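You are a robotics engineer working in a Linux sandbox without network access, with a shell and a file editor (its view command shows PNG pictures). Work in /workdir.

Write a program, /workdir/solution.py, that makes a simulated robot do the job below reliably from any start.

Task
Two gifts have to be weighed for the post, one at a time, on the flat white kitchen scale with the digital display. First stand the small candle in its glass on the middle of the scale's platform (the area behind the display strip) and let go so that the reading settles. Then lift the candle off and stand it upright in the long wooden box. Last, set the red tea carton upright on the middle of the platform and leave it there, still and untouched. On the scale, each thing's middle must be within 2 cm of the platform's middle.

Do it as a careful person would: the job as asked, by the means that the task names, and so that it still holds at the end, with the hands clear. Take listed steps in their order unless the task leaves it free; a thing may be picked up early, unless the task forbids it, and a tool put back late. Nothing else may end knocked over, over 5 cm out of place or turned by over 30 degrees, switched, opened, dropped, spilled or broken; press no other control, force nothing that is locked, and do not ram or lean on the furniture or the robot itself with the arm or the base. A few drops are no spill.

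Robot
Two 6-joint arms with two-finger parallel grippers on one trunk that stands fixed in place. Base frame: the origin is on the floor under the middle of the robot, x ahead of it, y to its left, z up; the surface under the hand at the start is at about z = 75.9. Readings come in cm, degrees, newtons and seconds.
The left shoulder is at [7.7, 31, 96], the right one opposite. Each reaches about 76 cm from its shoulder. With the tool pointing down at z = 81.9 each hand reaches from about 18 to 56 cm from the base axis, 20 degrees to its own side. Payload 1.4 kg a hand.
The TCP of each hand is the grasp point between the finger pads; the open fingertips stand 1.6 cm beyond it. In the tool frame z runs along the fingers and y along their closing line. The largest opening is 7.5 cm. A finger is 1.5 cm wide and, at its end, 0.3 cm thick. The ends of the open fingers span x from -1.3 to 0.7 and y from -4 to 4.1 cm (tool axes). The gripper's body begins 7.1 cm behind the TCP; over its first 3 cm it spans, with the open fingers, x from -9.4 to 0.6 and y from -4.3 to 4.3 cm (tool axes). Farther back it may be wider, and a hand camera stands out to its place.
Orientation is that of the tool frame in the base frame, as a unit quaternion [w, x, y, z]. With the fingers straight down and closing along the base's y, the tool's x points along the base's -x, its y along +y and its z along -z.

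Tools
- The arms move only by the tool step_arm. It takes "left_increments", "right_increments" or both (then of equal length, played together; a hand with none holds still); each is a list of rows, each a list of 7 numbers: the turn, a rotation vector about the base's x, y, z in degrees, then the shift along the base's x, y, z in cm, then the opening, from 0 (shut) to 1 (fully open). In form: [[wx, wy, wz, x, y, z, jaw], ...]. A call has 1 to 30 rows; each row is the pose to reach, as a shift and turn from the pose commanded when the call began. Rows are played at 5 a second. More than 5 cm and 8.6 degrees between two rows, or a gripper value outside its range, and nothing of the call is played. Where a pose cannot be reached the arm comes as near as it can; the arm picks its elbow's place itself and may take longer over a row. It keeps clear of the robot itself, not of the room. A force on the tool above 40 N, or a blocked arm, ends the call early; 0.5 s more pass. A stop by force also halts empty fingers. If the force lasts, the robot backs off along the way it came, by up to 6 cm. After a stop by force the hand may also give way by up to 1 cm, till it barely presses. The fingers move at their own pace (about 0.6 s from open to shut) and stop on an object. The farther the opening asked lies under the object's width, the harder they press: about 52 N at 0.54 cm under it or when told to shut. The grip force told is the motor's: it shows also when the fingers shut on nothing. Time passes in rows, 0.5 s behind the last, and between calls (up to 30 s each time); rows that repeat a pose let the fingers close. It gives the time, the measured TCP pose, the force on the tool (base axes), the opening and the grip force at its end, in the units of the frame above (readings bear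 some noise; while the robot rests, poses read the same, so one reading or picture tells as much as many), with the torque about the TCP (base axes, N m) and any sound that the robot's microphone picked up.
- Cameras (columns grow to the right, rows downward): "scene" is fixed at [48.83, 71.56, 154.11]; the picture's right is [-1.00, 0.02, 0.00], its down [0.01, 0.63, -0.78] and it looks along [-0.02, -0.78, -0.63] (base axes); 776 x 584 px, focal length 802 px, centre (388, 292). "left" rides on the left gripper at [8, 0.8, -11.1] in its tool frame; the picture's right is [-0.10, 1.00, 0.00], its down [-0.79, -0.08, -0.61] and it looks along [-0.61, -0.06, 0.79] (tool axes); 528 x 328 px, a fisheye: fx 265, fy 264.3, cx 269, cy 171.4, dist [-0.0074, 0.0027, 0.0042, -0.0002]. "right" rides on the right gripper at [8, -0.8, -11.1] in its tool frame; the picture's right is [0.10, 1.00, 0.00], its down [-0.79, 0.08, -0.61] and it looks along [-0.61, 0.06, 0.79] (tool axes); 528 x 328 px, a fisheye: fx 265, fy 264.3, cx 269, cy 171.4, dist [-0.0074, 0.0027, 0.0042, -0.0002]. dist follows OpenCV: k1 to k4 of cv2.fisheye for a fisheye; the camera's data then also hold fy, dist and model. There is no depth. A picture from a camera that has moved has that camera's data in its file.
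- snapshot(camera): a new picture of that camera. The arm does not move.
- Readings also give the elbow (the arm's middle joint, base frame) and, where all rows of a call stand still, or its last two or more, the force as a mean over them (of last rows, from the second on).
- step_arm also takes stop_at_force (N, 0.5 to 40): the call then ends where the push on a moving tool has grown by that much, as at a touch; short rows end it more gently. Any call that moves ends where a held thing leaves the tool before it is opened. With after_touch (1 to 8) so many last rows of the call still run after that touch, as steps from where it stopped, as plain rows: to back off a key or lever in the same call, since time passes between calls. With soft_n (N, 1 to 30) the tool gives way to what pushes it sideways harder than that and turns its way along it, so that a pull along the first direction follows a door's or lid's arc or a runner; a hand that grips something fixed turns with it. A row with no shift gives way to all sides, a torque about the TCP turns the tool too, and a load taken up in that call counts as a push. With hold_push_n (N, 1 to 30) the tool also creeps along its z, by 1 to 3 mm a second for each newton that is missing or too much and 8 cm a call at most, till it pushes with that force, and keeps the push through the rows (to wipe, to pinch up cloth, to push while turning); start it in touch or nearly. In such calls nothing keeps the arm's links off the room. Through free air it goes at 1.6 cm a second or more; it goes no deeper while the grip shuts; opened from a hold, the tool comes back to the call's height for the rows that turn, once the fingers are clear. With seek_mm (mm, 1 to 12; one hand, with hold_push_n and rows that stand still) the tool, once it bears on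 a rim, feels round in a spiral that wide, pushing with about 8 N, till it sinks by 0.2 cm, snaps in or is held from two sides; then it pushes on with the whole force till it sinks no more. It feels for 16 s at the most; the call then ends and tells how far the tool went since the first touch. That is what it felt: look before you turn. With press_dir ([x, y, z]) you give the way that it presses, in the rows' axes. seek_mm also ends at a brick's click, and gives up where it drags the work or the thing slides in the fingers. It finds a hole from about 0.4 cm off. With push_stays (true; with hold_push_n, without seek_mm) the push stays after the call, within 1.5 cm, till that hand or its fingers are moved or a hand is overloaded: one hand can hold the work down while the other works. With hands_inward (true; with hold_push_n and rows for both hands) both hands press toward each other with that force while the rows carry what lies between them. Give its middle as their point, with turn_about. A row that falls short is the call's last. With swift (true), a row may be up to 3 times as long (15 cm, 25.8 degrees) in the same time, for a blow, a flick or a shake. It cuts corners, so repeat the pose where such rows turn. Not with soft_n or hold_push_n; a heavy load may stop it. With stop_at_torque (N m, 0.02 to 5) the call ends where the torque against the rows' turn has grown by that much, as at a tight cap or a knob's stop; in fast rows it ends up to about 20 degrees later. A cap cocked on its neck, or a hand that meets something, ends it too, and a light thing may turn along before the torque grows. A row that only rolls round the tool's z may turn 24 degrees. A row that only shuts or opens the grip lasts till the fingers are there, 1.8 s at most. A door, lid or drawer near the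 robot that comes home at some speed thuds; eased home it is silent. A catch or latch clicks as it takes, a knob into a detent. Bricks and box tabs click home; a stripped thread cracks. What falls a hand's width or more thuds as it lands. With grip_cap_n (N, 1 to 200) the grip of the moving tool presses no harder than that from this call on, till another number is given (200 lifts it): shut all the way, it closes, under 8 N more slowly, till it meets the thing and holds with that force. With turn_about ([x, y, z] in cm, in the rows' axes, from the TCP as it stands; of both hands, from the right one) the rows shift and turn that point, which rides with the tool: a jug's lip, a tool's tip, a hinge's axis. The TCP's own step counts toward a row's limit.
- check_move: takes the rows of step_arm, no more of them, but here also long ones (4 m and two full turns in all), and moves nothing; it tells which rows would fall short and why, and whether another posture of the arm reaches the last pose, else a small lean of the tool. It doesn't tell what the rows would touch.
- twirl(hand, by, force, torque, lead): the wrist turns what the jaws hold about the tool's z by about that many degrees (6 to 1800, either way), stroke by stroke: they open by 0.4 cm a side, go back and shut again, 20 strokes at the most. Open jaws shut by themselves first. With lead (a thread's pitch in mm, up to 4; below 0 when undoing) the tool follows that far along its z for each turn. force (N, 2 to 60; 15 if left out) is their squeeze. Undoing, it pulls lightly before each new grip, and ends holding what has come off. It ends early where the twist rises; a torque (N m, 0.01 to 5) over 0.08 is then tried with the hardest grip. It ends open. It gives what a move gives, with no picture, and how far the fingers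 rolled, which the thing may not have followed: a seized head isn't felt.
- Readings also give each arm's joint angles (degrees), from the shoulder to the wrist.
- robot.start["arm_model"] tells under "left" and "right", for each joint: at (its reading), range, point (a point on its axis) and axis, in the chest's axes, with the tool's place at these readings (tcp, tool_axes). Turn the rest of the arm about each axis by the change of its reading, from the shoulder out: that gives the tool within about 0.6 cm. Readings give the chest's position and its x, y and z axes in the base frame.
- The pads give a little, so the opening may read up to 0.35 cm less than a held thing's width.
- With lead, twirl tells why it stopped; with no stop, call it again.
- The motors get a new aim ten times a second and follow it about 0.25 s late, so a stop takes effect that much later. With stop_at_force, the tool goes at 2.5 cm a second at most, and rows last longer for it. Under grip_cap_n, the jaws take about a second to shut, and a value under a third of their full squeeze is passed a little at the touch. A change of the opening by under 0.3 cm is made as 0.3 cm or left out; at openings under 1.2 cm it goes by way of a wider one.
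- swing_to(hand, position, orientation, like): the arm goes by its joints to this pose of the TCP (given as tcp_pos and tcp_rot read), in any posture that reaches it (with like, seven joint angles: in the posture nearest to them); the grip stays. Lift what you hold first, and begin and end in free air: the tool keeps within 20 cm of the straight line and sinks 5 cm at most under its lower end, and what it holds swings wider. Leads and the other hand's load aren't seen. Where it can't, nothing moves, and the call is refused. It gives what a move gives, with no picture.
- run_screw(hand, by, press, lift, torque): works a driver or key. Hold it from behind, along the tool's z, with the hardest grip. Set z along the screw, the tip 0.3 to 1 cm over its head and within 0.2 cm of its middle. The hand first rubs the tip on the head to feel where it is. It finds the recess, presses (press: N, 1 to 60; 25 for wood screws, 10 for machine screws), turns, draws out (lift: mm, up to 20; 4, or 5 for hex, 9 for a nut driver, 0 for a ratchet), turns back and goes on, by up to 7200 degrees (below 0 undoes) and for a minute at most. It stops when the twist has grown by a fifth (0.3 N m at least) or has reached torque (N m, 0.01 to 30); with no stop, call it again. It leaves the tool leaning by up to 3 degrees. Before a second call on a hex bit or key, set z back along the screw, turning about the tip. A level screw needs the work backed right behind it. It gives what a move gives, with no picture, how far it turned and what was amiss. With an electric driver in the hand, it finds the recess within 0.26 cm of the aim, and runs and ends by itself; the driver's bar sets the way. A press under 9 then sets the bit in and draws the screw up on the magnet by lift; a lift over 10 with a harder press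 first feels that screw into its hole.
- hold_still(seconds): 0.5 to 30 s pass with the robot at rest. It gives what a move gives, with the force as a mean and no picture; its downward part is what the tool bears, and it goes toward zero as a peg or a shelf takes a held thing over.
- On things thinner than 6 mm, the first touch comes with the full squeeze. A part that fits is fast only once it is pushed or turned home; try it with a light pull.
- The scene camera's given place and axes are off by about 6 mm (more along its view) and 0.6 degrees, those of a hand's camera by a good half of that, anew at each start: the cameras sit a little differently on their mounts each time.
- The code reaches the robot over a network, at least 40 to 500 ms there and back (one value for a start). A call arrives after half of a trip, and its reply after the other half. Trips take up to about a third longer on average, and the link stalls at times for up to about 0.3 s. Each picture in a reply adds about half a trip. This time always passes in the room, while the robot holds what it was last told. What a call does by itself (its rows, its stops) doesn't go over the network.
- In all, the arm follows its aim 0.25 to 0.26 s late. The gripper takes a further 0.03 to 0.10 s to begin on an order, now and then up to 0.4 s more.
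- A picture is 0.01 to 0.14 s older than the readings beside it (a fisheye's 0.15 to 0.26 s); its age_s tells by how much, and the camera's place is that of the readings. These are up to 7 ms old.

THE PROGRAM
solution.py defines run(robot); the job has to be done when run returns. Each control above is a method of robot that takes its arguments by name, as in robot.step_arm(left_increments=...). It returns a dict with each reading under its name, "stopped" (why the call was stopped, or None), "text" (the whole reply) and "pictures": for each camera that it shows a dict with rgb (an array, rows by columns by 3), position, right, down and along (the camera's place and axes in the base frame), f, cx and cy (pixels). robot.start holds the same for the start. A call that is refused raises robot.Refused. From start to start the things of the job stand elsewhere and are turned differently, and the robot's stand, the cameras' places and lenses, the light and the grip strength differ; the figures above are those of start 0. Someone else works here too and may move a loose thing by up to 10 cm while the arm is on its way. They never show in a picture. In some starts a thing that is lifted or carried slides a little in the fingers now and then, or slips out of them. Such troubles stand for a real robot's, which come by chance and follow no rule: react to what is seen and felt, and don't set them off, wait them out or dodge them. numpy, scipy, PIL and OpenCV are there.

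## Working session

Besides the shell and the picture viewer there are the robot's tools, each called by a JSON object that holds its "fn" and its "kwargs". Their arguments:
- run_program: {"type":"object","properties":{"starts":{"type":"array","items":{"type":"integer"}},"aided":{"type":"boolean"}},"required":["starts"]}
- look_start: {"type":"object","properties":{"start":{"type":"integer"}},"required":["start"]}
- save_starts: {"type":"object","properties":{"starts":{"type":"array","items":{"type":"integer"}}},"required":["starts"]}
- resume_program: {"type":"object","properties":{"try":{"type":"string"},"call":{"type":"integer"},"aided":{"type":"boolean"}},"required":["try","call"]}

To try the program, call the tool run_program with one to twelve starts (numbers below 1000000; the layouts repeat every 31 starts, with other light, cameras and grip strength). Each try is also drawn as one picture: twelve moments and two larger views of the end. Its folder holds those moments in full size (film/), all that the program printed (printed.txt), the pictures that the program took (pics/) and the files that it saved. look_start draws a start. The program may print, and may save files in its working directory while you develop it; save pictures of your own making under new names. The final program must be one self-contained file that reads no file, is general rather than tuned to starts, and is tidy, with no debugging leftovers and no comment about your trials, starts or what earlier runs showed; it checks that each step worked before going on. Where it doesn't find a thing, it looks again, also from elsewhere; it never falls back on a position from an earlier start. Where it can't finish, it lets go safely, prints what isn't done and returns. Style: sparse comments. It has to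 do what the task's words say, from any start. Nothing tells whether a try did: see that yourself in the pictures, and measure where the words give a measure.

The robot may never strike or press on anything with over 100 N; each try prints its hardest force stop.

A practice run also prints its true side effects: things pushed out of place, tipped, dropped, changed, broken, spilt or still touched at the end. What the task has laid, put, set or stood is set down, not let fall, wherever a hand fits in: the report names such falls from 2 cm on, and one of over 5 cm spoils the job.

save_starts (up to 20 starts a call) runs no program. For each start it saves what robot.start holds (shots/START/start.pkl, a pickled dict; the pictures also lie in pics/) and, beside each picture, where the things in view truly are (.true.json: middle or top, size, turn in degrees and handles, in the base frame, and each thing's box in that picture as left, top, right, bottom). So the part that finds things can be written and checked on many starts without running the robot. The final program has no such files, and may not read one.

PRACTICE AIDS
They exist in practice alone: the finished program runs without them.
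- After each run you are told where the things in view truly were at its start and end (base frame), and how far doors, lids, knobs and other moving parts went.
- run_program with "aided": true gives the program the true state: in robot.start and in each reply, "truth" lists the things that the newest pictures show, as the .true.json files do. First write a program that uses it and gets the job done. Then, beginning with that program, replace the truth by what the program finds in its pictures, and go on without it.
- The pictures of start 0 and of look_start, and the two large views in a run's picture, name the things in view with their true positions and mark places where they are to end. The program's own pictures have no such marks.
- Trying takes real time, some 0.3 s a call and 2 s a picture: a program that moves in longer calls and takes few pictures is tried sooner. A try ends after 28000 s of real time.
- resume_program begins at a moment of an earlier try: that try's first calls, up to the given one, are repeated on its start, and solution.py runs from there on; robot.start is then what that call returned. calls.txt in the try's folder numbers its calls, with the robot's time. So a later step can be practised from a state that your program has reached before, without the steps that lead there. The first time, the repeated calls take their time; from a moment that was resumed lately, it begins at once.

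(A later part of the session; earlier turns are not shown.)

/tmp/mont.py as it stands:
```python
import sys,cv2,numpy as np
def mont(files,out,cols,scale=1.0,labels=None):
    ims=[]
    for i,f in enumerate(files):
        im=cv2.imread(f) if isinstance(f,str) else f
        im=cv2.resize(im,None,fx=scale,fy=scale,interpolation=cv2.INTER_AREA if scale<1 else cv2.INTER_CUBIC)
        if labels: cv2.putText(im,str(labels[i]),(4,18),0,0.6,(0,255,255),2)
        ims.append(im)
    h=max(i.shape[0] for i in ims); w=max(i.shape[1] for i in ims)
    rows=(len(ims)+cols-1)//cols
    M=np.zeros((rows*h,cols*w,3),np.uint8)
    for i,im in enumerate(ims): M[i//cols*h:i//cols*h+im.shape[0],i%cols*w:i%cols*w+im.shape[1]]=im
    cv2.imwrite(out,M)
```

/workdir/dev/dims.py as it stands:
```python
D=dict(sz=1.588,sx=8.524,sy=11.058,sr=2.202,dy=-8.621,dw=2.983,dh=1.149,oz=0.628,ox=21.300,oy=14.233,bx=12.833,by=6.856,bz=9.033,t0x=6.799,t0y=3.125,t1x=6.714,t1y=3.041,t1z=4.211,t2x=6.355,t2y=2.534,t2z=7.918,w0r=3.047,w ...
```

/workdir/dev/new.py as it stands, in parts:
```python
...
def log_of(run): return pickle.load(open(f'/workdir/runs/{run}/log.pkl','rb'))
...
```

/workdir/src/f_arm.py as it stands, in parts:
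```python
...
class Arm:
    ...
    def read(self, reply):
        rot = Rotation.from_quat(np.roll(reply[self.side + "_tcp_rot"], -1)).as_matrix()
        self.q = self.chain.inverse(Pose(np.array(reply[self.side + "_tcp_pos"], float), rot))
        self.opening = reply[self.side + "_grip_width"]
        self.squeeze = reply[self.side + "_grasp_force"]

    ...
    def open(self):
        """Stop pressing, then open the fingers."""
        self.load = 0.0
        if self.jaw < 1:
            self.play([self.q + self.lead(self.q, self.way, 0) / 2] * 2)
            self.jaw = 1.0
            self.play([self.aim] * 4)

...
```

{"fn": "run_program", "kwargs": {"starts": [4,22,17,26,1,28,5,9], "aided": true}}

```text
start 4: the program ran to its end; ended at 620 s after 183 calls; force stops 0; side effects: jar candle tipped; picture: runs/014_start4/film.png
truly, at the start (base frame, cm): jar candle middle [76.9, 11.1, 80.1], turned -135.0 degrees; kitchen scale pan top [57.8, -3.0, 77.8], turned -45.0 degrees; peg box top [31.2, 11.6, 76.7], turned -29.0 degrees; tea box middle [70.0, -19.1, 79.9], turned -135.0 degrees; peg box middle [31.2, 11.6, 80.5], turned -29.0 degrees; kitchen scale tare button middle [54.4, -14.2, 77.9], slid to -0.0 (shut 0.0, open 0.2); kitchen scale middle [56.6, -4.2, 76.9], turned -45.0 degrees; wad of napkins middle [76.2, 22.7, 83.6], turned -95.0 degrees; wad of napkins middle [77.9, 22.2, 84.0], turned -95.0 degrees; napkin holder middle [77.1, 22.6, 81.8], turned -95.0 degrees
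truly, at the end (base frame, cm): jar candle middle [49.5, 12.6, 79.3], turned 102.0 degrees; kitchen scale pan top [57.8, -3.0, 77.8], turned -45.0 degrees; peg box top [30.9, 11.9, 76.7], turned -29.0 degrees; tea box middle [70.0, -19.1, 79.9], turned -135.0 degrees
truly, parts that move: kitchen scale tare button slides from 0 (shut) to 2 (open) mm: -0 at the start, -0 to -0 on the way, -0 at the end; table lamp switch turns from 0 (shut) to 50 (open) degrees: 50 at the start, 50 to 50 on the way, 50 at the end
DROP candle 0.90 from [60.  -3.2 82.1] to (array([59.1, -2.3, 81.1]), 0, True)
Setback: dropped
DROP candle 0.54 from [43.8  4.3 87.4] to (array([44.8,  4.2, 88.2]), 4, True)
Setback: dropped
Setback: the candle is not where it was
Setback: the candle cannot be found
Setback: the candle cannot be found
Setback: the candle cannot be found
Giving up: the candle cannot be found
Not done: the candle in the box
Not done: the carton on the scale
calls 184 cpu 529

start 22: the program ran to its end; ended at 291 s after 135 calls; force stops 0; side effects: jar candle was dropped, not set down; jar candle was let fall 9 cm into its place; picture: runs/014_start22/film.png
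truly, at the start (base frame, cm): jar candle middle [73.3, 7.6, 80.1], turned -135.0 degrees; kitchen scale pan top [54.4, -6.6, 77.8], turned -45.0 degrees; peg box top [32.0, 3.2, 76.7], turned 124.0 degrees; tea box middle [66.5, -22.6, 79.9], turned -135.0 degrees; peg box middle [32.0, 3.2, 80.5], turned 124.0 degrees; kitchen scale tare button middle [51.0, -17.8, 77.9], slid to -0.0 (shut 0.0, open 0.2); kitchen scale middle [53.2, -7.8, 76.9], turned -45.0 degrees
truly, at the end (base frame, cm): jar candle middle [30.5, 2.6, 80.0], turned 174.0 degrees; kitchen scale pan top [54.4, -6.6, 77.8], turned -45.0 degrees; peg box top [32.5, 3.5, 76.7], turned 124.0 degrees; tea box middle [54.6, -6.6, 81.7], turned -153.0 degrees
truly, parts that move: kitchen scale tare button slides from 0 (shut) to 2 (open) mm: -0 at the start, -0 to -0 on the way, -0 at the end; table lamp switch turns from 0 (shut) to 50 (open) degrees: 50 at the start, 50 to 50 on the way, 50 at the end
Setback: the place is out of reach
DROP candle 0.61 from [63.6 -1.3 81.6] to (array([64.2,  1.7, 80.1]), 18, True)
Setback: dropped
DROP candle 0.93 from [33.2  2.8 87. ] to (array([30.5,  2.6, 80. ]), 0, True)
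Setback: dropped
Setback: stopped in row 9 (right hand): the held thing left the tool; the commanded pose is now the measured one
calls 136 cpu 79

start 17: the program ran to its end; ended at 344 s after 161 calls; force stops 0; side effects: none; picture: runs/014_start17/film.png
truly, at the start (base frame, cm): jar candle middle [71.2, -16.8, 80.1], turned 135.0 degrees; kitchen scale pan top [57.1, 2.3, 77.8], turned -135.0 degrees; peg box top [70.6, 30.8, 76.7], turned 45.0 degrees; tea box middle [41.0, -9.9, 79.9], turned 135.0 degrees; kitchen scale tare button middle [45.9, 5.7, 77.9], slid to -0.0 (shut 0.0, open 0.2); kitchen scale middle [55.9, 3.5, 76.9], turned -135.0 degrees; table pepper shaker middle [60.0, -21.8, 81.0], turned 135.0 degrees; table salt shaker middle [63.3, -26.5, 81.0], turned 135.0 degrees
truly, at the end (base frame, cm): jar candle middle [68.6, 28.9, 80.0], turned 114.0 degrees; kitchen scale pan top [57.1, 2.3, 77.8], turned -135.0 degrees; peg box top [70.6, 30.8, 76.7], turned 45.0 degrees; tea box middle [57.4, 2.3, 81.7], turned 153.0 degrees
truly, parts that move: kitchen scale tare button slides from 0 (shut) to 2 (open) mm: -0 at the start, -0 to -0 on the way, -0 at the end; table lamp switch turns from 0 (shut) to 50 (open) degrees: 50 at the start, 50 to 50 on the way, 50 at the end
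DROP candle 0.29 from [ 68.1 -12.6  81.1] to (array([ 68.1, -12.8,  80.1]), 0, True)
Setback: dropped
DROP candle 0.26 from [59.   7.  80.5] to (array([58.2,  8. , 81.1]), 0, True)
Setback: dropped
Setback: stopped in row 7 (left hand): the held thing left the tool; the commanded pose is now the measured one
calls 162 cpu 91

start 26: the program ran to its end; ended at 326 s after 147 calls; force stops 0; side effects: none; picture: runs/014_start26/film.png
truly, at the start (base frame, cm): jar candle middle [73.3, 14.6, 80.1], turned -135.0 degrees; kitchen scale pan top [54.3, 0.6, 77.8], turned -45.0 degrees; peg box top [29.8, 12.5, 76.7], turned -127.0 degrees; tea box middle [66.5, -15.6, 79.9], turned -135.0 degrees; peg box middle [29.8, 12.5, 80.5], turned -127.0 degrees; kitchen scale tare button middle [50.8, -10.7, 77.9], slid to -0.0 (shut 0.0, open 0.2); kitchen scale middle [53.0, -0.7, 76.9], turned -45.0 degrees; wad of napkins middle [72.7, 26.2, 83.6], turned -95.0 degrees; wad of napkins middle [74.4, 25.7, 84.0], turned -95.0 degrees; napkin holder middle [73.5, 26.2, 81.8], turned -95.0 degrees
truly, at the end (base frame, cm): jar candle middle [29.2, 13.0, 80.0], turned 170.0 degrees; kitchen scale pan top [54.3, 0.6, 77.8], turned -45.0 degrees; peg box top [29.8, 12.5, 76.7], turned -127.0 degrees; tea box middle [54.7, 0.4, 81.7], turned -148.0 degrees
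truly, parts that move: kitchen scale tare button slides from 0 (shut) to 2 (open) mm: -0 at the start, -0 to -0 on the way, -0 at the end; table lamp switch turns from 0 (shut) to 50 (open) degrees: 50 at the start, 50 to 50 on the way, 50 at the end
DROP candle 0.23 from [69.5 13.  81.2] to (array([68.2, 13.8, 80.1]), 0, True)
Setback: dropped
DROP candle 0.59 from [41.   8.3 87.1] to (array([44.3,  8.5, 79.3]), 0, True)
Setback: dropped
DROP carton 0.21 from [ 64.8 -15.2  79.2] to (array([ 64.2, -15.8,  79.9]), 0, True)
Setback: dropped
calls 148 cpu 95

start 1: the program ran to its end; ended at 424 s after 203 calls; force stops 0; side effects: none; picture: runs/014_start1/film.png
truly, at the start (base frame, cm): jar candle middle [71.2, -16.8, 80.1], turned 135.0 degrees; kitchen scale pan top [57.1, 2.3, 77.8], turned -135.0 degrees; peg box top [67.6, 29.0, 76.7], turned -37.0 degrees; tea box middle [41.0, -9.9, 79.9], turned 135.0 degrees; kitchen scale tare button middle [45.9, 5.7, 77.9], slid to -0.0 (shut 0.0, open 0.2); kitchen scale middle [55.9, 3.5, 76.9], turned -135.0 degrees; peg box middle [67.6, 29.0, 80.5], turned -37.0 degrees; table pepper shaker middle [60.0, -21.8, 81.0], turned 135.0 degrees; table salt shaker middle [63.3, -26.5, 81.0], turned 135.0 degrees
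truly, at the end (base frame, cm): jar candle middle [66.1, 31.7, 80.0], turned -160.0 degrees; peg box top [67.6, 29.0, 76.7], turned -37.0 degrees; tea box middle [57.1, 2.3, 81.7], turned 152.0 degrees
truly, parts that move: kitchen scale tare button slides from 0 (shut) to 2 (open) mm: -0 at the start, -0 to -0 on the way, -0 at the end; table lamp switch turns from 0 (shut) to 50 (open) degrees: 50 at the start, 50 to 50 on the way, 50 at the end
DROP candle 0.18 from [ 69.8 -15.4  79.3] to (array([ 69.2, -16. ,  80.1]), 0, True)
Setback: dropped
DROP candle 0.57 from [55.2 20.8 82.4] to (array([55.7, 19.9, 79.3]), 0, True)
Setback: dropped
Setback: the candle is not where it was
Setback: the candle is not where it was
DROP carton 0.49 from [47.4 -4.6 80.8] to (array([46.9, -4.5, 80.9]), 14, True)
Setback: dropped
Setback: something has been moved
Setback: something has been moved
Setback: something has been moved
Setback: something has been moved
calls 204 cpu 135

start 28: the program ran to its end; ended at 576 s after 242 calls; force stops 0; side effects: none; picture: runs/014_start28/film.png
truly, at the start (base frame, cm): jar candle middle [69.7, 11.0, 80.1], turned -135.0 degrees; kitchen scale pan top [50.7, -3.1, 77.8], turned -45.0 degrees; peg box top [20.4, 10.4, 76.7], turned 156.0 degrees; tea box middle [62.8, -19.2, 79.9], turned -135.0 degrees; peg box middle [20.4, 10.4, 80.5], turned 156.0 degrees; kitchen scale tare button middle [47.2, -14.3, 77.9], slid to -0.0 (shut 0.0, open 0.2); kitchen scale middle [49.4, -4.4, 76.9], turned -45.0 degrees
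truly, at the end (base frame, cm): jar candle middle [22.0, 5.8, 80.0], turned -102.0 degrees; kitchen scale pan top [50.7, -3.1, 77.8], turned -45.0 degrees; peg box top [20.1, 8.1, 76.7], turned 147.0 degrees; tea box middle [50.6, -3.1, 81.7], turned -148.0 degrees
truly, parts that move: kitchen scale tare button slides from 0 (shut) to 2 (open) mm: -0 at the start, -0 to -0 on the way, -0 at the end; table lamp switch turns from 0 (shut) to 50 (open) degrees: 50 at the start, 50 to 50 on the way, 50 at the end
DROP candle 0.91 from [52.5 -1.7 81. ] to (array([50.7, -1.9, 81.1]), 0, True)
Setback: dropped
Setback: stopped in row 7 (right hand): the held thing left the tool; the commanded pose is now the measured one
DROP candle 0.66 from [31.4  0.2 88.4] to (array([31.2, -1.5, 87.7]), 27, True)
Setback: dropped
Setback: the candle is not where it was
Setback: stopped in row 6 (right hand): the held thing left the tool; the commanded pose is now the measured one
DROP carton 0.83 from [53.  -4.3 80. ] to (array([51.7, -5.9, 81.7]), 0, True)
Setback: dropped
calls 243 cpu 302

start 5: the program ran to its end; ended at 689 s after 282 calls; force stops 0; side effects: jar candle tipped; tea box tipped; jar candle was dropped, not set down; jar candle was let fall 8 cm into its place; picture: runs/014_start5/film.png
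truly, at the start (base frame, cm): jar candle middle [71.2, -16.8, 80.1], turned 135.0 degrees; kitchen scale pan top [57.1, 2.3, 77.8], turned -135.0 degrees; tea box middle [41.0, -9.9, 79.9], turned 135.0 degrees; kitchen scale tare button middle [45.9, 5.7, 77.9], slid to -0.0 (shut 0.0, open 0.2); kitchen scale middle [55.9, 3.5, 76.9], turned -135.0 degrees; peg box middle [74.0, 30.3, 80.5], turned -139.0 degrees; table pepper shaker middle [60.0, -21.8, 81.0], turned 135.0 degrees; table salt shaker middle [63.3, -26.5, 81.0], turned 135.0 degrees
truly, at the end (base frame, cm): jar candle middle [70.8, 23.6, 80.0], turned 133.0 degrees; kitchen scale pan top [57.2, 2.4, 77.8], turned -135.0 degrees; tea box middle [40.6, -3.5, 79.3], turned 137.0 degrees
truly, parts that move: kitchen scale tare button slides from 0 (shut) to 2 (open) mm: -0 at the start, -0 to -0 on the way, -0 at the end; table lamp switch turns from 0 (shut) to 50 (open) degrees: 50 at the start, 50 to 50 on the way, 50 at the end
DROP candle 0.63 from [63.2 -4.8 81. ] to (array([62. , -5.4, 81.1]), 0, True)
Setback: dropped
DROP candle 0.74 from [67.3 20.2 87.8] to (array([70.8, 23.6, 80. ]), 91, True)
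Setback: dropped
Setback: the candle is not where it was
Setback: the fingers do not get round the candle
Setback: stopped in row 10 (left hand): the held thing left the tool; the commanded pose is now the measured one
Setback: the carton is not where it was
Setback: the carton is not where it was
Setback: the carton is not where it was
Setback: the carton is not where it was
Setback: the carton is not where it was
Setback: the carton is not where it was
Setback: the carton is not where it was
Setback: the carton is not where it was
Setback: the carton is not where it was
Giving up: the carton is not where it was
Not done: the carton on the scale
calls 283 cpu 446

start 9: the program ran to its end; ended at 305 s after 146 calls; force stops 0; side effects: none; picture: runs/014_start9/film.png
truly, at the start (base frame, cm): jar candle middle [71.2, -16.8, 80.1], turned 135.0 degrees; kitchen scale pan top [57.1, 2.3, 77.8], turned -135.0 degrees; peg box top [70.6, 31.7, 76.7], turned -110.0 degrees; tea box middle [41.0, -9.9, 79.9], turned 135.0 degrees; kitchen scale tare button middle [45.9, 5.7, 77.9], slid to -0.0 (shut 0.0, open 0.2); kitchen scale middle [55.9, 3.5, 76.9], turned -135.0 degrees; peg box middle [70.6, 31.7, 80.5], turned -110.0 degrees; table pepper shaker middle [60.0, -21.8, 81.0], turned 135.0 degrees; table salt shaker middle [63.3, -26.5, 81.0], turned 135.0 degrees
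truly, at the end (base frame, cm): jar candle middle [69.6, 29.2, 80.0], turned 154.0 degrees; tea box middle [57.3, 2.1, 81.7], turned 152.0 degrees
truly, parts that move: kitchen scale tare button slides from 0 (shut) to 2 (open) mm: -0 at the start, -0 to -0 on the way, -0 at the end; table lamp switch turns from 0 (shut) to 50 (open) degrees: 50 at the start, 50 to 50 on the way, 50 at the end
DROP candle 0.26 from [ 68.2 -13.8  79.9] to (array([ 68.4, -14.3,  80.1]), 0, True)
Setback: dropped
DROP candle 0.20 from [58.3  5.6 81.3] to (array([57.4,  6.6, 81.1]), 0, True)
Setback: dropped
DROP carton 0.14 from [39.7 -9.6 79.2] to (array([40.1, -9.2, 79.9]), 0, True)
Setback: dropped
calls 147 cpu 92
```

```bash
cd /workdir && python3 dev/ev.py runs/014_start5 runs/014_start1 runs/014_start22 runs/014_start28 2>&1 | cut -c1-170
```

```text
== 014_start5
   13 find scale in ['scene'] [  0.53  56.5    3.23 224.2 ] [  0.37  55.97   3.52 225.8 ] [ 0.34 56.27  3.38 44.2 ]
   28 step_arm candle [62.0, -5.2, 82.8] -> [62.0, -5.4, 81.1] dyaw 3.0 tilt 0 
   29 AGAIN dropped
   52 candle on scale, off by 0.3
   72 step_arm candle [66.0, 20.0, 90.5] -> [70.8, 23.6, 80.0] dyaw -7.0 tilt 91 
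   73 AGAIN dropped
   84 AGAIN the candle is not where it was
   104 find scale in ['scene'] [  0.53  56.27   3.6  224.2 ] [  0.42  55.97   3.75 224.23] [ 0.34 56.35  3.6  44.2 ]
   114 find scale in ['scene'] [  0.53  56.73   3.38 224.2 ] [ 0.34 56.5   3.6  44.2 ] [  0.2   55.97   3.75 224.23]
   124 find scale in ['scene'] [  0.54  56.5    3.38 224.2 ] [  0.36  55.97   3.75 225.8 ] [ 0.34 56.27  3.6  44.2 ]
   153 AGAIN the fingers do not get round the candle
   171 step_arm carton [40.4, -9.3, 82.0] -> [48.6, -3.2, 81.1] dyaw 1.0 tilt 46 
   171 AGAIN stopped in row 10 (left hand): the held thing left the tool; the commanded pose is now the measured one
   172 step_arm carton [48.6, -3.2, 81.1] -> [48.8, -3.0, 81.0] dyaw 0.0 tilt 53 
   177 step_arm carton [48.8, -3.1, 80.9] -> [40.6, -3.5, 79.3] dyaw 1.0 tilt 90 
   179 AGAIN the carton is not where it was
   199 find scale in ['scene'] [  0.54  56.27   3.9  225.8 ] [ 0.34 56.2   3.9  45.8 ] [ 0.2  58.9   1.27 45.8 ]
   209 find scale in ['scene'] [  0.53  56.5    3.6  225.77] [ 0.34 56.5   3.6  45.8 ] [  0.23  55.97   3.75 225.8 ]
   219 find scale in ['scene'] [  0.54  56.73   3.38 225.77] [ 0.34 56.5   3.6  45.8 ] [ 0.19 59.27  0.83 45.8 ]
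   224 AGAIN the carton is not where it was
   232 AGAIN the carton is not where it was
   240 AGAIN the carton is not where it was
   248 AGAIN the carton is not where it was
   256 AGAIN the carton is not where it was
   264 AGAIN the carton is not where it was
   272 AGAIN the carton is not where it was
   280 AGAIN the carton is not where it was
== 014_start1
   13 find scale in ['scene'] [  0.44  56.88   2.62 224.2 ] [ 0.26 56.73  2.77 44.2 ] [ 0.15 59.27  0.22 45.8 ]
   28 step_arm candle [69.5, -15.8, 82.1] -> [69.2, -16.0, 80.1] dyaw -5.0 tilt 0 
   29 AGAIN dropped
   53 candle on scale, off by 0.3
   73 step_arm candle [55.0, 20.4, 85.5] -> [55.7, 19.9, 79.3] dyaw 0.0 tilt 0 
   74 AGAIN dropped
   76 MOVED candle [ 0.29 55.69 20.4   0.  ] [ 0.37 55.72 20.17  0.  ]
   85 AGAIN the candle is not where it was
   96 AGAIN the candle is not where it was
   112 step_arm candle [54.8, 20.0, 81.1] -> [65.4, 30.9, 90.3] dyaw 23.0 tilt 4 held
   115 step_arm candle [65.4, 30.9, 90.3] -> [65.8, 31.4, 80.9] dyaw 0.0 tilt 6 held
   117 step_arm candle [65.8, 31.5, 80.7] -> [65.8, 31.5, 80.3] dyaw 0.0 tilt 5 held
   119 step_arm candle [65.8, 31.5, 80.3] -> [66.1, 31.7, 80.0] dyaw -3.0 tilt 0 
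   122 MOVED candle [ 0.04 65.61 31.61  0.  ] [ 0.28 65.96 32.16  0.  ]
   138 step_arm carton [47.3, -4.5, 84.5] -> [46.9, -4.5, 80.9] dyaw 6.0 tilt 14 
   139 AGAIN dropped
   142 MOVED carton [  0.04  46.96  -5.09 138.82] [  0.21  44.71  -4.26 150.  ]
   145 MOVED carton [  0.04  46.65  -5.03 150.27] [  0.24  44.63  -4.06 148.43]
   145 AGAIN something has been moved
   147 MOVED carton [  0.11  44.61  -4.15 151.98] [  0.22  46.64  -5.27 148.43]
   152 MOVED carton [ -0.12  46.83  -4.24 145.44] [  0.21  42.85  -2.66 148.95]
   152 AGAIN something has been moved
   158 MOVED carton [  0.06  43.2   -3.1  147.75] [  0.28  48.22  -6.32 148.45]
   166 AGAIN something has been moved
   169 MOVED carton [  0.07  47.21  -4.7  148.71] [  0.24  44.96  -4.33 147.38]
   174 MOVED carton [  0.14  45.25  -4.3  147.56] [  0.27  46.98  -5.35 145.8 ]
   174 AGAIN something has been moved
   184 MOVED carton [ -0.08  47.55  -4.25 149.94] [  0.2   46.87  -4.85 146.85]
   188 step_arm carton [46.9, -4.6, 80.9] -> [46.3, -4.1, 82.8] dyaw 1.0 tilt 14 held
   198 carton on scale, off by 0.0
== 014_start22
   13 find scale in ['scene'] [  0.41  52.    -7.5  315.77] [  0.24  52.    -7.5  135.77] [  0.17  54.62  -4.88 137.
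   24 AGAIN the place is out of reach
   44 step_arm candle [61.9, -0.5, 83.6] -> [64.2, 1.7, 80.1] dyaw 23.0 tilt 18 
   45 AGAIN dropped
   58 step_arm candle [64.2, 1.7, 80.1] -> [63.3, 2.2, 82.0] dyaw 0.0 tilt 18 held
   67 candle on scale, off by 0.3
   87 step_arm candle [32.3, 2.5, 89.8] -> [30.5, 2.6, 80.0] dyaw -21.0 tilt 0 
   87 step_arm box [32.0, 3.2, 80.5] -> [32.5, 3.5, 80.5] dyaw 0.0 tilt 0 
   87 SOUND thud
   88 AGAIN dropped
   90 MOVED candle [-0.18 32.78  3.3   0.  ] [ 0.4  31.23  2.53  0.  ]
   105 AGAIN stopped in row 9 (right hand): the held thing left the tool; the commanded pose is now the measured one
   110 MOVED carton [  0.51  62.19 -18.15  37.35] [  0.6   62.27 -18.22  41.6 ]
   130 carton on scale, off by 0.2
== 014_start28
   13 find scale in ['scene'] [  0.51  49.23  -4.12 315.8 ] [  0.32  49.23  -4.28 135.8 ] [  0.15  51.62  -1.73 137.
   23 find scale in ['scene'] [  0.5   50.12  -3.38 315.77] [  0.5   49.97  -3.52 315.8 ] [  0.32  50.12  -3.38 135.
   42 step_arm candle [68.7, 11.0, 81.4] -> [51.1, -2.3, 82.7] dyaw -53.0 tilt 6 held
   43 step_arm candle [51.1, -2.3, 82.7] -> [50.7, -1.9, 81.1] dyaw 0.0 tilt 0 
   43 candle on scale, off by 1.2
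   44 AGAIN dropped
   47 MOVED candle [ 0.15 52.07 -1.23  0.  ] [ 0.36 51.48 -0.76  0.  ]
   59 step_arm candle [50.7, -1.9, 81.1] -> [50.0, -2.6, 81.1] dyaw -6.0 tilt 0 
   59 candle on scale, off by 0.9
   59 AGAIN stopped in row 7 (right hand): the held thing left the tool; the commanded pose is now the measured one
   61 step_arm candle [50.0, -2.6, 81.1] -> [51.4, -1.8, 81.1] dyaw 6.0 tilt 0 
   84 candle on scale, off by 0.4
   112 step_arm candle [29.8, -1.1, 91.0] -> [30.5, -1.1, 88.1] dyaw -1.0 tilt 13 
   113 snapshot candle [30.5, -1.1, 88.1] -> [31.2, -1.5, 87.7] dyaw -2.0 tilt 27 
   113 AGAIN dropped
   114 snapshot candle [31.2, -1.5, 87.7] -> [33.4, -2.7, 83.2] dyaw -56.0 tilt 89 
   115 snapshot candle [33.4, -2.7, 83.2] -> [33.3, -3.5, 81.2] dyaw 87.0 tilt 42 
   116 step_arm candle [33.3, -3.5, 81.2] -> [33.0, -3.8, 80.1] dyaw 38.0 tilt 17 
   119 AGAIN the candle is not where it was
   139 find scale in ['scene'] [  0.5  50.5  -3.  315.8] [  0.32  50.73  -3.   135.8 ] [  0.15  53.12  -0.6  135.8 ]
   149 find scale in ['scene'] [  0.51  50.5   -2.77 315.77] [  0.32  50.5   -2.77 135.8 ] [  0.14  52.9   -0.38 137.
   157 step_arm candle [32.9, -4.1, 80.1] -> [33.5, -3.2, 79.3] dyaw -3.0 tilt 0 
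   166 step_arm candle [33.2, -3.2, 81.5] -> [33.2, -2.5, 79.3] dyaw -17.0 tilt 0 
   166 AGAIN stopped in row 6 (right hand): the held thing left the tool; the commanded pose is now the measured one
   210 step_arm carton [52.1, -5.7, 84.1] -> [51.7, -5.9, 81.7] dyaw 0.0 tilt 0 
   210 carton on scale, off by 3.0
   211 AGAIN dropped
   237 carton on scale, off by 0.1
```

View /workdir/runs/014_start5/film.png

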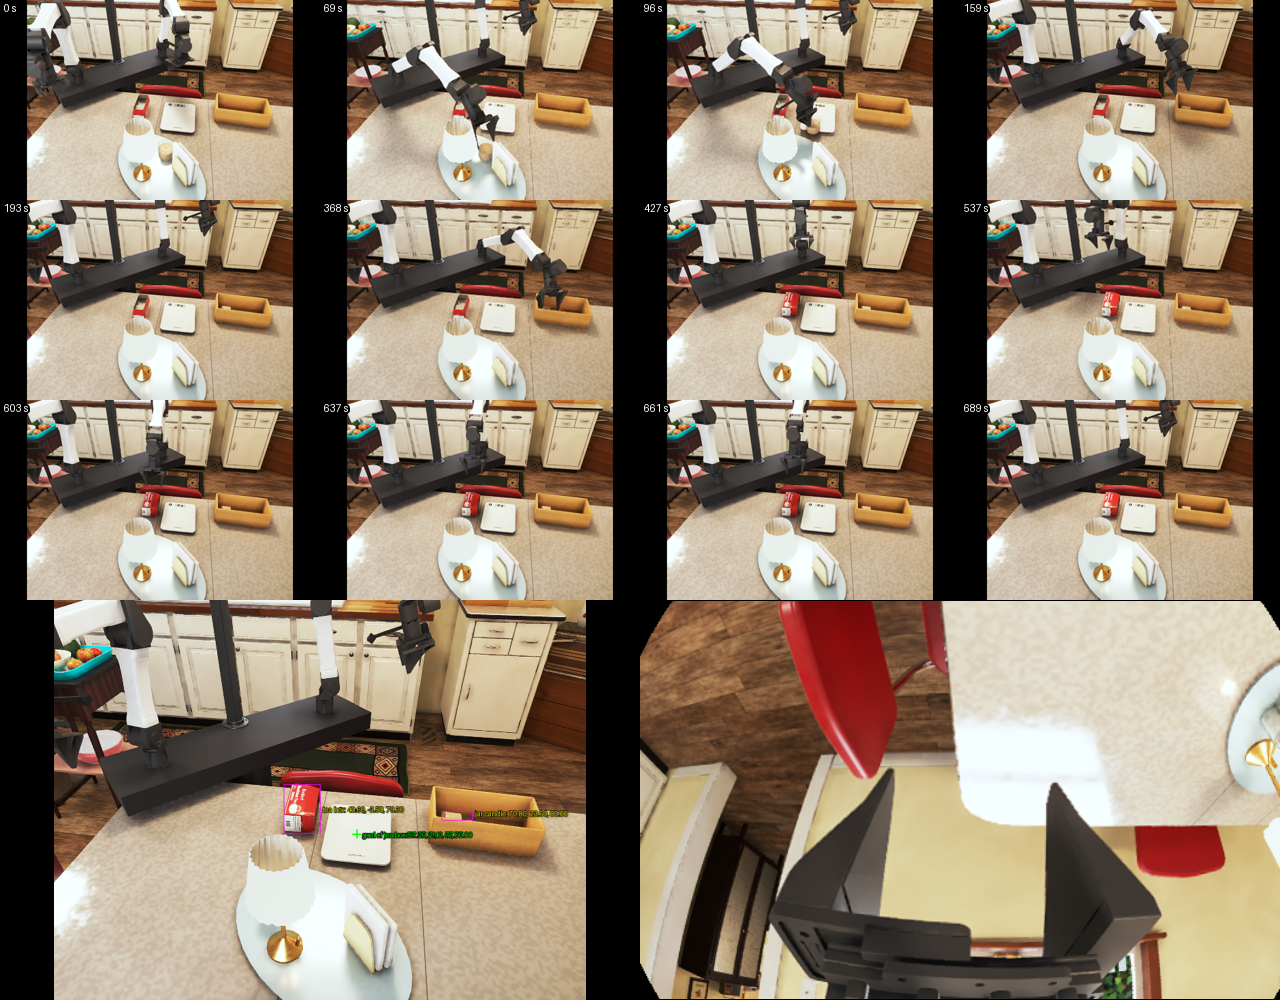

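```bash
cd /workdir && grep -nE "^\[(16[0-9]|17[0-9]) " runs/014_start5/dev.txt | cut -c1-230; python3 - <<'E'
exec(open('/workdir/dev/new.py').read())
L=log_of('014_start5')
for i in range(164,180):
    k,r=L[i]
    t=[t for t in r.get('truth',[]) if t['name']=='tea box']
    print(i,k,r.get('time_s'),r.get('left_tcp_pos'),r.get('left_grip_width'),r.get('left_grasp_force'),r.get('left_contact_force'),len(r['kw'].get('left_increments',[])),t and (t[0]['centre'],t[0]['yaw'],t[0]['tilt']), list(r.get('pictures',{})))
E
```

```text
451:[160 t393]   follow left n=9 miss [-0.23  0.28  0.02] [ 1.  1. -1. -1.  1.  1.] [ 0.03  0.7  -1.05  0.2   0.06  0.16] 7.5
452:[161 t393]  view 90 left scale:0.81/0.5 carton:0.83/0.9 tray:0.52/0.4 shaker:0.54/1.0 second:0.58/0.6 napkin:0.42/0.2
453:[161 t393]     scale true [55.83  3.57 76.9 ] tilt 0 err [ 0.23  0.08 -0.05] yaw 0.2 
454:[161 t393]     carton true [41.  -9.9 79.9] tilt 0 err [0.17 0.1  0.05] yaw -0.3 
455:[161 t393]     candle true [70.8 23.6 80. ] tilt 92 err [-0.46  0.    0.66] yaw 0.0 
456:[161 t393] off [-0.28 -0.1   6.16]
457:[162 t396]   follow left n=6 miss [-0.1   0.3  -0.02] [-1.  1. -1. -1. -1. -1.] [ 0.22  0.43 -0.69 -0.    0.28  0.19] 7.5
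458:[163 t397]   follow left n=1 miss [-0.07  0.13 -0.02] [ 1.  1. -1. -0. -0. -0.] [ 0.02  0.37 -0.72  0.44  0.15  0.28] 7.5
459:[164 t397]  view 91 left scale:0.80/0.4 carton:0.83/0.8 tray:0.60/0.4 shaker:0.69/0.5 napkin:0.49/0.1
460:[164 t397]     scale true [55.83  3.57 76.9 ] tilt 0 err [ 0.22  0.06 -0.05] yaw 0.4 
461:[164 t397]     carton true [41.  -9.9 79.9] tilt 0 err [0.26 0.15 0.05] yaw -0.1 
462:[164 t397]     candle true [70.8 23.6 80. ] tilt 92 err [-0.46  0.    0.66] yaw 0.0 
463:[164 t397] off [-0.19  0.07  3.02]
464:[165 t400]   follow left n=6 miss [-0.    0.21  0.04] [-1.  1. -1. -1.  1.  1.] [ 0.17  0.56 -1.01  0.68  0.09  0.13] 7.5
465:[166 t400]  view 92 left scale:0.77/0.4 carton:0.80/0.7 tray:0.63/0.3
466:[166 t400]     scale true [55.83  3.57 76.9 ] tilt 0 err [ 0.21  0.03 -0.05] yaw 0.5 
467:[166 t400]     carton true [41.  -9.9 79.9] tilt 0 err [0.32 0.24 0.05] yaw -0.2 
468:[166 t400]     candle true [70.8 23.6 80. ] tilt 92 err [-0.45 -0.    0.66] yaw 0.0 
469:[166 t400] off [-0.12 -0.02  0.05]
470:[168 t404]   follow left n=6 miss [-0.24  0.12 -0.11] [ 1. -1. -1.  1.  0.  0.] [-0.09  0.18 -0.46 -0.09 -0.04  0.07] 6.5
471:[170 t404]  view 93 left scale:0.80/0.3 carton:0.75/0.6 tray:0.69/0.3 napkin:0.50/0.4
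472:[170 t404]  view 94 scene scale:0.81/1.0 box:0.73/1.0 carton:0.70/0.2 tray:0.80/0.4 lamp:0.41/1.0 napkin:0.49/1.0 candle:0.71/0.2
473:[170 t404]     scale true [55.83  3.57 76.9 ] tilt 0 err [ 0.24  0.05 -0.04] yaw 0.2 
474:[170 t404]     carton true [40.4 -9.3 82. ] tilt 0 err [0.34 0.11 0.16] yaw -0.8 [-0.07 -0.63  0.46 -0.11 -0.03  0.06]
475:[170 t404]     candle true [70.8 23.6 80. ] tilt 92 err [-0.57  0.    0.66] yaw 0.0 
476:[170 t404]   routes [21.31   inf 25.52 26.26 29.9  30.5  30.98 32.46 33.27]
477:[171 t410] STOPPED time_s: 409.6
498:[171 t410] AGAIN stopped in row 10 (left hand): the held thing left the tool; the commanded pose is now the measured one
499:[173 t413]   routes [  9.02  23.26  74.96 280.61  16.32  71.58  12.39  12.21]
500:[174 t416]   follow left n=12 miss [ 0.04  0.11 -0.09] [ 0. -1.  1.  1.  0.  0.] [ 0.04  0.15 -0.45  0.36  0.16  0.28] 7.5
501:[176 t416]  view 95 left scale:0.76/0.2 box:0.70/0.2 carton:0.41/0.8 lamp:0.78/0.6 shaker:0.57/0.7 second:0.49/0.3 napkin:0.56/0.6
502:[176 t416]  view 96 scene scale:0.71/0.8 box:0.73/1.0 tray:0.80/0.4 lamp:0.45/1.0 napkin:0.46/1.0 candle:0.70/0.2
503:[176 t416]     scale true [55.91  3.55 76.9 ] tilt 0 err [ 0.22  0.15 -0.04] yaw -0.4 
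504:[176 t416]     box true [73.9 30.2 80.5] tilt 0 err [0.12 0.54 0.  ] yaw 0.8 
505:[176 t416]     carton true [48.8 -3.1 80.9] tilt 55 err [ 0.92 -1.13 -0.08] yaw 4.2 
506:[176 t416]     candle true [70.8 23.6 80. ] tilt 92 err [-0.61  0.04  0.67] yaw 0.0 
507:[176 t416] plan carton (np.float64(0.3196315781766099), Grasp(side='left', yaw=np.float64(320.24685946380464), pitch=35, hold=(4.8, 0), slope=55))
508:[176 t416]   routes [0.39 1.92 1.92 2.07 0.48 2.25 2.25 2.4   inf  inf  inf  inf  inf  inf  inf  inf]
509:[177 t421]   follow left n=5 miss [ 0.05 -0.26  0.2 ] [ 1.  1. -1.  1.  1. -1.] [-0.24  0.03  0.28  0.23 -0.23  0.04] 7.5
510:[179 t421]  view 97 left scale:0.77/0.3 box:0.66/0.1 tray:0.53/0.2 lamp:0.77/0.3 shaker:0.56/1.0 second:0.73/0.6 napkin:0.58/0.2
511:[179 t421]  view 98 scene scale:0.80/0.8 box:0.73/1.0 tray:0.80/0.4 lamp:0.45/1.0 napkin:0.48/1.0 candle:0.70/0.2
512:[179 t421]     scale true [55.93  3.67 76.9 ] tilt 0 err [ 0.24  0.08 -0.04] yaw 0.3 
513:[179 t421]     carton true [40.6 -3.5 79.3] tilt 90 err [ 9.12 -0.73  1.53] yaw 3.3 
514:[179 t421]     candle true [70.8 23.6 80. ] tilt 92 err [-0.62  0.05  0.67] yaw 0.0 
515:[179 t421] AGAIN the carton is not where it was
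164 snapshot None None None None None 0 ([41.0, -9.9, 79.9], 135.0, 0) ['left']
165 step_arm 399.6 [41.12, -9.94, 81.23] 7.5 0.1 [-3.9, 3.8, -0.3] 7 ([41.0, -9.9, 79.9], 135.0, 0) []
166 snapshot None None None None None 0 ([41.0, -9.9, 79.9], 135.0, 0) ['left']
167 step_arm 402.4 [41.33, -10.12, 81.24] 6.5 7.9 [-3.3, 3.1, 0.6] 4 ([41.0, -9.9, 79.9], 135.0, 0) []
168 step_arm 404.4 [40.72, -9.64, 83.48] 6.5 7.6 [0.8, -0.7, -4.1] 7 ([40.4, -9.3, 82.0], 135.0, 0) []
169 snapshot None None None None None 0 ([40.4, -9.3, 82.0], 135.0, 0) ['left']
170 snapshot None None None None None 0 ([40.4, -9.3, 82.0], 135.0, 0) ['scene']
171 step_arm 409.6 [51.08, -3.47, 86.71] 3.58 0.0 [0.7, -1.0, 0.4] 10 ([48.6, -3.2, 81.1], 136.0, 46) []
172 step_arm 410.7 [51.11, -3.51, 86.72] 2.07 0.0 [5.2, -4.0, 0.8] 2 ([48.8, -3.0, 81.0], 136.0, 53) []
173 step_arm 413.3 [51.07, -3.63, 86.82] 7.5 0.0 [0.7, -0.7, 0.3] 4 ([48.8, -3.1, 80.9], 136.0, 55) []
174 step_arm 416.5 [46.31, -0.06, 96.0] 7.5 0.0 [4.6, -3.5, 0.2] 13 ([48.8, -3.1, 80.9], 136.0, 55) []
175 snapshot None None None None None 0 ([48.8, -3.1, 80.9], 136.0, 55) ['left']
176 snapshot None None None None None 0 ([48.8, -3.1, 80.9], 136.0, 55) ['scene']
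177 step_arm 420.8 [45.5, -3.52, 92.12] 7.5 0.0 [-4.0, 4.8, -1.3] 6 ([40.6, -3.5, 79.3], 137.0, 90) []
178 snapshot None None None None None 0 ([40.6, -3.5, 79.3], 137.0, 90) ['left']
179 snapshot None None None None None 0 ([40.6, -3.5, 79.3], 137.0, 90) ['scene']
```

```bash
cd /workdir && grep -nE "^\[(13[89]|1[4-9][0-9]) " runs/014_start1/dev.txt | grep -E "carton|AGAIN|off" | cut -c1-200; grep -nE "^\[(1[4-9]|2[0-9]) " runs/014_start22/dev.txt | grep -vE "true|view" | cut -c1-200
```

```text
354:[139 t306] AGAIN dropped
357:[142 t310] MOVED carton [  0.04  46.96  -5.09 138.82] [  0.21  44.71  -4.26 150.  ]
358:[142 t310]  view 66 left scale:0.66/0.4 box:0.70/0.2 carton:0.80/0.8 tray:0.35/0.6 lamp:0.76/0.5 shaker:0.75/0.6 second:0.51/1.0 napkin:0.51/0.2
359:[142 t310]  view 67 scene scale:0.79/0.9 box:0.70/1.0 carton:0.44/0.8 tray:0.78/0.4 lamp:0.38/1.0 napkin:0.43/1.0 candle:0.56/1.0
362:[142 t310]     carton true [46.9 -4.5 80.9] tilt 14 err [-0.28 -0.34 -0.18] yaw 0.2 
364:[142 t310] plan carton (np.float64(0.09780274714866331), Grasp(side='left', yaw=np.float64(328.16895079415633), pitch=30, hold=(4.8, 0), slope=60))
367:[145 t315] MOVED carton [  0.04  46.65  -5.03 150.27] [  0.24  44.63  -4.06 148.43]
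369:[145 t315]  view 69 scene scale:0.77/0.9 box:0.70/1.0 carton:0.40/0.8 tray:0.78/0.4 lamp:0.36/1.0 napkin:0.44/1.0 candle:0.56/1.0
372:[145 t315]     carton true [46.9 -4.5 80.9] tilt 14 err [-1.99  0.5  -1.  ] yaw 6.1 
374:[145 t315] AGAIN something has been moved
375:[147 t315] MOVED carton [  0.11  44.61  -4.15 151.98] [  0.22  46.64  -5.27 148.43]
376:[147 t315]  view 70 left scale:0.57/0.5 box:0.63/0.3 carton:0.53/0.9 tray:0.39/0.4 lamp:0.76/0.3 shaker:0.70/0.6 second:0.55/1.0 napkin:0.60/0.6
377:[147 t315]  view 71 scene scale:0.79/0.9 box:0.70/1.0 carton:0.76/0.8 tray:0.78/0.4 lamp:0.36/1.0 napkin:0.44/1.0 candle:0.56/1.0
380:[147 t315]     carton true [46.9 -4.5 80.9] tilt 14 err [-0.32  0.04  0.12] yaw -0.4 
382:[147 t315] plan carton (np.float64(0.1602380168615879), Grasp(side='left', yaw=np.float64(327.61069207258726), pitch=30, hold=(4.8, 0), slope=60))
385:[150 t321]  view 72 left scale:0.51/0.4 box:0.61/0.3 carton:0.85/0.9 lamp:0.76/0.2 shaker:0.63/0.6 second:0.62/0.9 napkin:0.59/0.6
386:[150 t321]  view 73 scene scale:0.79/0.9 box:0.70/1.0 carton:0.76/0.8 tray:0.78/0.4 lamp:0.37/1.0 napkin:0.44/1.0 candle:0.56/1.0
389:[150 t321]     carton true [46.9 -4.5 80.9] tilt 14 err [-0.28  0.04  0.11] yaw -0.5 
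391:[150 t321] off [ 0.06 -0.1  10.98]
393:[152 t326] MOVED carton [ -0.12  46.83  -4.24 145.44] [  0.21  42.85  -2.66 148.95]
394:[152 t326]  view 74 left scale:0.62/0.4 box:0.62/0.3 carton:0.49/0.7 tray:0.61/0.1 lamp:0.79/0.1 shaker:0.67/0.5 second:0.57/0.9 napkin:0.62/0.4
397:[152 t326]     carton true [46.9 -4.5 80.9] tilt 14 err [-3.7   1.85 -1.  ] yaw 1.8 
399:[152 t326] AGAIN something has been moved
405:[155 t330]     carton true [46.9 -4.5 80.9] tilt 14 err [-3.7   1.85 -1.  ] yaw 1.8 
409:[158 t336] MOVED carton [  0.06  43.2   -3.1  147.75] [  0.28  48.22  -6.32 148.45]
410:[158 t336]  view 77 left scale:0.69/0.7 box:0.74/0.9 carton:0.74/1.0 second:0.87/0.4 napkin:0.42/0.1 candle:0.66/0.6
413:[158 t336]     carton true [46.9 -4.5 80.9] tilt 14 err [ 1.41 -1.78 -1.38] yaw 0.3 
415:[158 t336] plan carton (np.float64(1.829503299503288), Grasp(side='left', yaw=np.float64(328.32756645867306), pitch=30, hold=(4.8, 0), slope=60))
418:[161 t342]  view 79 left scale:0.44/0.5 box:0.54/0.3 carton:0.67/0.9 lamp:0.68/0.2 shaker:0.64/0.6 second:0.57/0.8 napkin:0.64/0.6
422:[161 t342]     carton true [46.9 -4.5 80.9] tilt 14 err [ 0.62 -1.05 -0.53] yaw -1.2 
424:[161 t342] off [-0.12  0.31  9.51]
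426:[163 t347]  view 81 left scale:0.55/0.4 box:0.68/0.2 carton:0.70/0.9 shaker:0.74/0.5 second:0.72/0.8 napkin:0.66/0.3
429:[163 t347]     carton true [46.9 -4.5 80.9] tilt 14 err [ 0.55 -0.83 -0.36] yaw -0.2 
431:[163 t347] off [0.05 0.27 5.75]
434:[166 t351]  view 82 left scale:0.70/0.4 box:0.61/0.2 carton:0.68/0.8 second:0.83/0.6 napkin:0.76/0.2
437:[166 t351]     carton true [46.9 -4.5 80.9] tilt 14 err [ 0.23 -0.7  -0.24] yaw -0.3 
439:[166 t351] AGAIN something has been moved
442:[169 t356] MOVED carton [  0.07  47.21  -4.7  148.71] [  0.24  44.96  -4.33 147.38]
444:[169 t356]  view 84 scene scale:0.76/0.9 box:0.70/1.0 carton:0.40/0.8 tray:0.78/0.4 lamp:0.35/1.0 napkin:0.44/1.0 candle:0.56/1.0
447:[169 t356]     carton true [46.9 -4.5 80.9] tilt 14 err [-2.02  0.37 -1.  ] yaw 3.8 
449:[169 t356] plan carton (np.float64(1.2459724342496747), Grasp(side='left', yaw=np.float64(331.8436296487113), pitch=30, hold=(4.8, 0), slope=60))
452:[172 t361]  view 85 left scale:0.54/0.8 box:0.58/0.4 carton:0.47/0.8 lamp:0.87/0.2 shaker:0.54/0.3 second:0.65/0.8 napkin:0.48/0.7
456:[172 t361]     carton true [46.9 -4.5 80.9] tilt 14 err [-1.95  0.35 -0.99] yaw 0.6 
458:[172 t361] off [ 0.13  0.14 10.94]
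460:[174 t366] MOVED carton [  0.14  45.25  -4.3  147.56] [  0.27  46.98  -5.35 145.8 ]
461:[174 t366]  view 87 left scale:0.55/0.7 box:0.59/0.2 carton:0.83/1.0 lamp:0.86/0.2 shaker:0.51/0.3 second:0.67/0.8 napkin:0.59/0.3
464:[174 t366]     carton true [46.9 -4.5 80.9] tilt 14 err [-0.17  0.06  0.02] yaw -0.6 
466:[174 t366] AGAIN something has been moved
469:[177 t371]  view 88 left scale:0.54/0.8 box:0.70/0.4 carton:0.73/1.0 lamp:0.76/0.3 shaker:0.62/0.6 second:0.63/0.8 napkin:0.47/1.0
470:[177 t371]  view 89 scene scale:0.79/0.9 box:0.70/1.0 carton:0.75/0.8 tray:0.78/0.4 lamp:0.35/1.0 napkin:0.45/1.0 candle:0.56/1.0
473:[177 t371]     carton true [46.9 -4.5 80.9] tilt 14 err [-0.22 -0.04  0.07] yaw -0.5 
475:[177 t371] plan carton (np.float64(0.15030439735512818), Grasp(side='left', yaw=np.float64(327.4891947339944), pitch=30, hold=(4.8, 0), slope=60))
478:[180 t376]  view 90 left scale:0.55/0.4 box:0.60/0.3 carton:0.85/0.9 tray:0.38/0.3 lamp:0.78/0.2 shaker:0.62/0.6 second:0.70/0.8 napkin:0.59/0.6
479:[180 t376]  view 91 scene scale:0.79/0.9 box:0.70/1.0 carton:0.76/0.8 tray:0.78/0.4 lamp:0.36/1.0 napkin:0.45/1.0 candle:0.56/1.0
482:[180 t376]     carton true [46.9 -4.5 80.9] tilt 14 err [-0.23 -0.04  0.08] yaw -0.6 
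484:[180 t376] off [ 0.02 -0.14 11.23]
486:[182 t380]  view 92 left scale:0.37/0.4 box:0.61/0.3 carton:0.84/0.9 lamp:0.84/0.1 shaker:0.65/0.5 second:0.63/0.8 napkin:0.58/0.4
489:[182 t380]     carton true [46.9 -4.5 80.9] tilt 14 err [-0.14  0.04  0.07] yaw -0.2 
491:[182 t380] off [-0.11  0.27  6.02]
493:[184 t384] MOVED carton [ -0.08  47.55  -4.25 149.94] [  0.2   46.87  -4.85 146.85]
494:[184 t384]  view 93 left scale:0.47/0.4 box:0.68/0.2 carton:0.81/0.9 second:0.78/0.8 napkin:0.59/0.3
497:[184 t384]     carton true [46.9 -4.5 80.9] tilt 14 err [-0.07 -0.11  0.07] yaw -0.2 
499:[184 t384] off [-0.05  0.02  3.09]
501:[186 t388]  view 94 left scale:0.52/0.3 box:0.63/0.2 carton:0.81/0.7
504:[186 t388]     carton true [46.9 -4.5 80.9] tilt 14 err [-0.13 -0.06  0.1 ] yaw -0.4 
506:[186 t388] off [ 0.03  0.03 -0.04]
508:[190 t393]  view 95 left scale:0.39/0.2 box:0.68/0.2 carton:0.79/0.6
509:[190 t393]  view 96 scene scale:0.78/0.9 box:0.70/1.0 carton:0.72/0.3 tray:0.78/0.4 lamp:0.37/1.0 napkin:0.45/1.0 candle:0.56/1.0
512:[190 t393]     carton true [46.3 -4.1 82.8] tilt 14 err [-0.19 -0.21  0.14] yaw -0.5 [-0.12 -0.15  0.34 -0.04 -0.02  0.01]
516:[193 t398]  view 97 left scale:0.68/0.1 box:0.56/0.3 carton:0.84/0.6 lamp:0.31/0.2 second:0.78/0.8
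517:[193 t398]  view 98 scene scale:0.84/0.6 box:0.69/1.0 carton:0.70/0.4 tray:0.78/0.4 lamp:0.34/1.0 napkin:0.46/1.0 candle:0.56/1.0
520:[193 t398]     carton true [56.9  2.2 84.2] tilt 0 err [-0.07  0.08  0.13] yaw -0.6 [-0.15 -0.2   0.67 -0.05 -0.04 -0.01]
41:[14 t67]   follow left n=24 miss [ 0.03 -0.11  0.1 ] [ 1.  1. -1. -1.  1.  1.] [-0.08 -0.04  0.31 -0.28 -0.08 -0.31] 7.5
48:[16 t67] off [ 1.26 -0.65 10.32]
49:[17 t71]   follow left n=8 miss [-0.17  0.43 -0.18] [-1.  1. -1.  1. -1. -1.] [ 0.18  0.46 -1.17  0.42 -0.4  -0.1 ] 7.5
50:[18 t72]   follow left n=1 miss [-0.11  0.02 -0.12] [ 1.  1. -1.  0. -0. -0.] [ 0.02 -0.02  0.24 -0.59 -0.01  0.05] 7.5
56:[19 t72] off [ 1.05 -0.2   5.91]
57:[20 t75]   follow left n=6 miss [-0.07  0.17  0.16] [-1.  1. -1.  1. -1. -1.] [ 0.1   0.6  -0.8   0.17 -0.    0.04] 7.5
58:[21 t76]   follow left n=1 miss [-0.04 -0.12 -0.07] [ 1.  1. -1.  0. -0. -0.] [-0.1  -0.2   0.44 -0.4   0.06  0.  ] 7.5
59:[22 t78]   follow left n=1 miss [-0.12  0.18 -0.21] [-1. -1.  1.  0. -0. -0.] [ 0.1   0.17 -0.53 -0.45  0.13  0.08] 7.5
60:[23 t79]   follow left n=1 miss [-0.06 -0.12 -0.11] [ 1.  1. -1.  0. -0. -0.] [-0.09 -0.17  0.28 -0.8   0.26  0.14] 7.5
66:[24 t79] off [0.34 0.04 3.1 ]
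67:[24 t79] AGAIN the place is out of reach
68:[24 t79]   routes [  5.42   8.37  31.14  35.72   7.73   9.79   9.43  53.94  42.18 144.13]
69:[25 t83]   follow left n=12 miss [ 0.13 -0.03 -0.15] [ 1. -1.  1. -1.  1.  1.] [ 0.08 -0.27 -0.11  0.74  0.25  0.16] 7.5
76:[27 t83] plan candle (np.float64(10.247171418598326), Grasp(side='left', yaw=np.float64(-3.4149869582637677), pitch=65, hold=(5.2, 0.6), slope=10))
77:[27 t83]   routes [0.24 3.3  3.3  3.39 0.66 3.3  3.3  3.39 1.23 3.21 3.21 3.3  1.56 3.66 3.66 3.75]
78:[28 t88]   follow left n=4 miss [-0.07  0.01 -0.12] [-1.  1.  1. -1. -1. -1.] [ 0.04  0.01 -0.12 -0.12  0.26  0.07] 7.5
```

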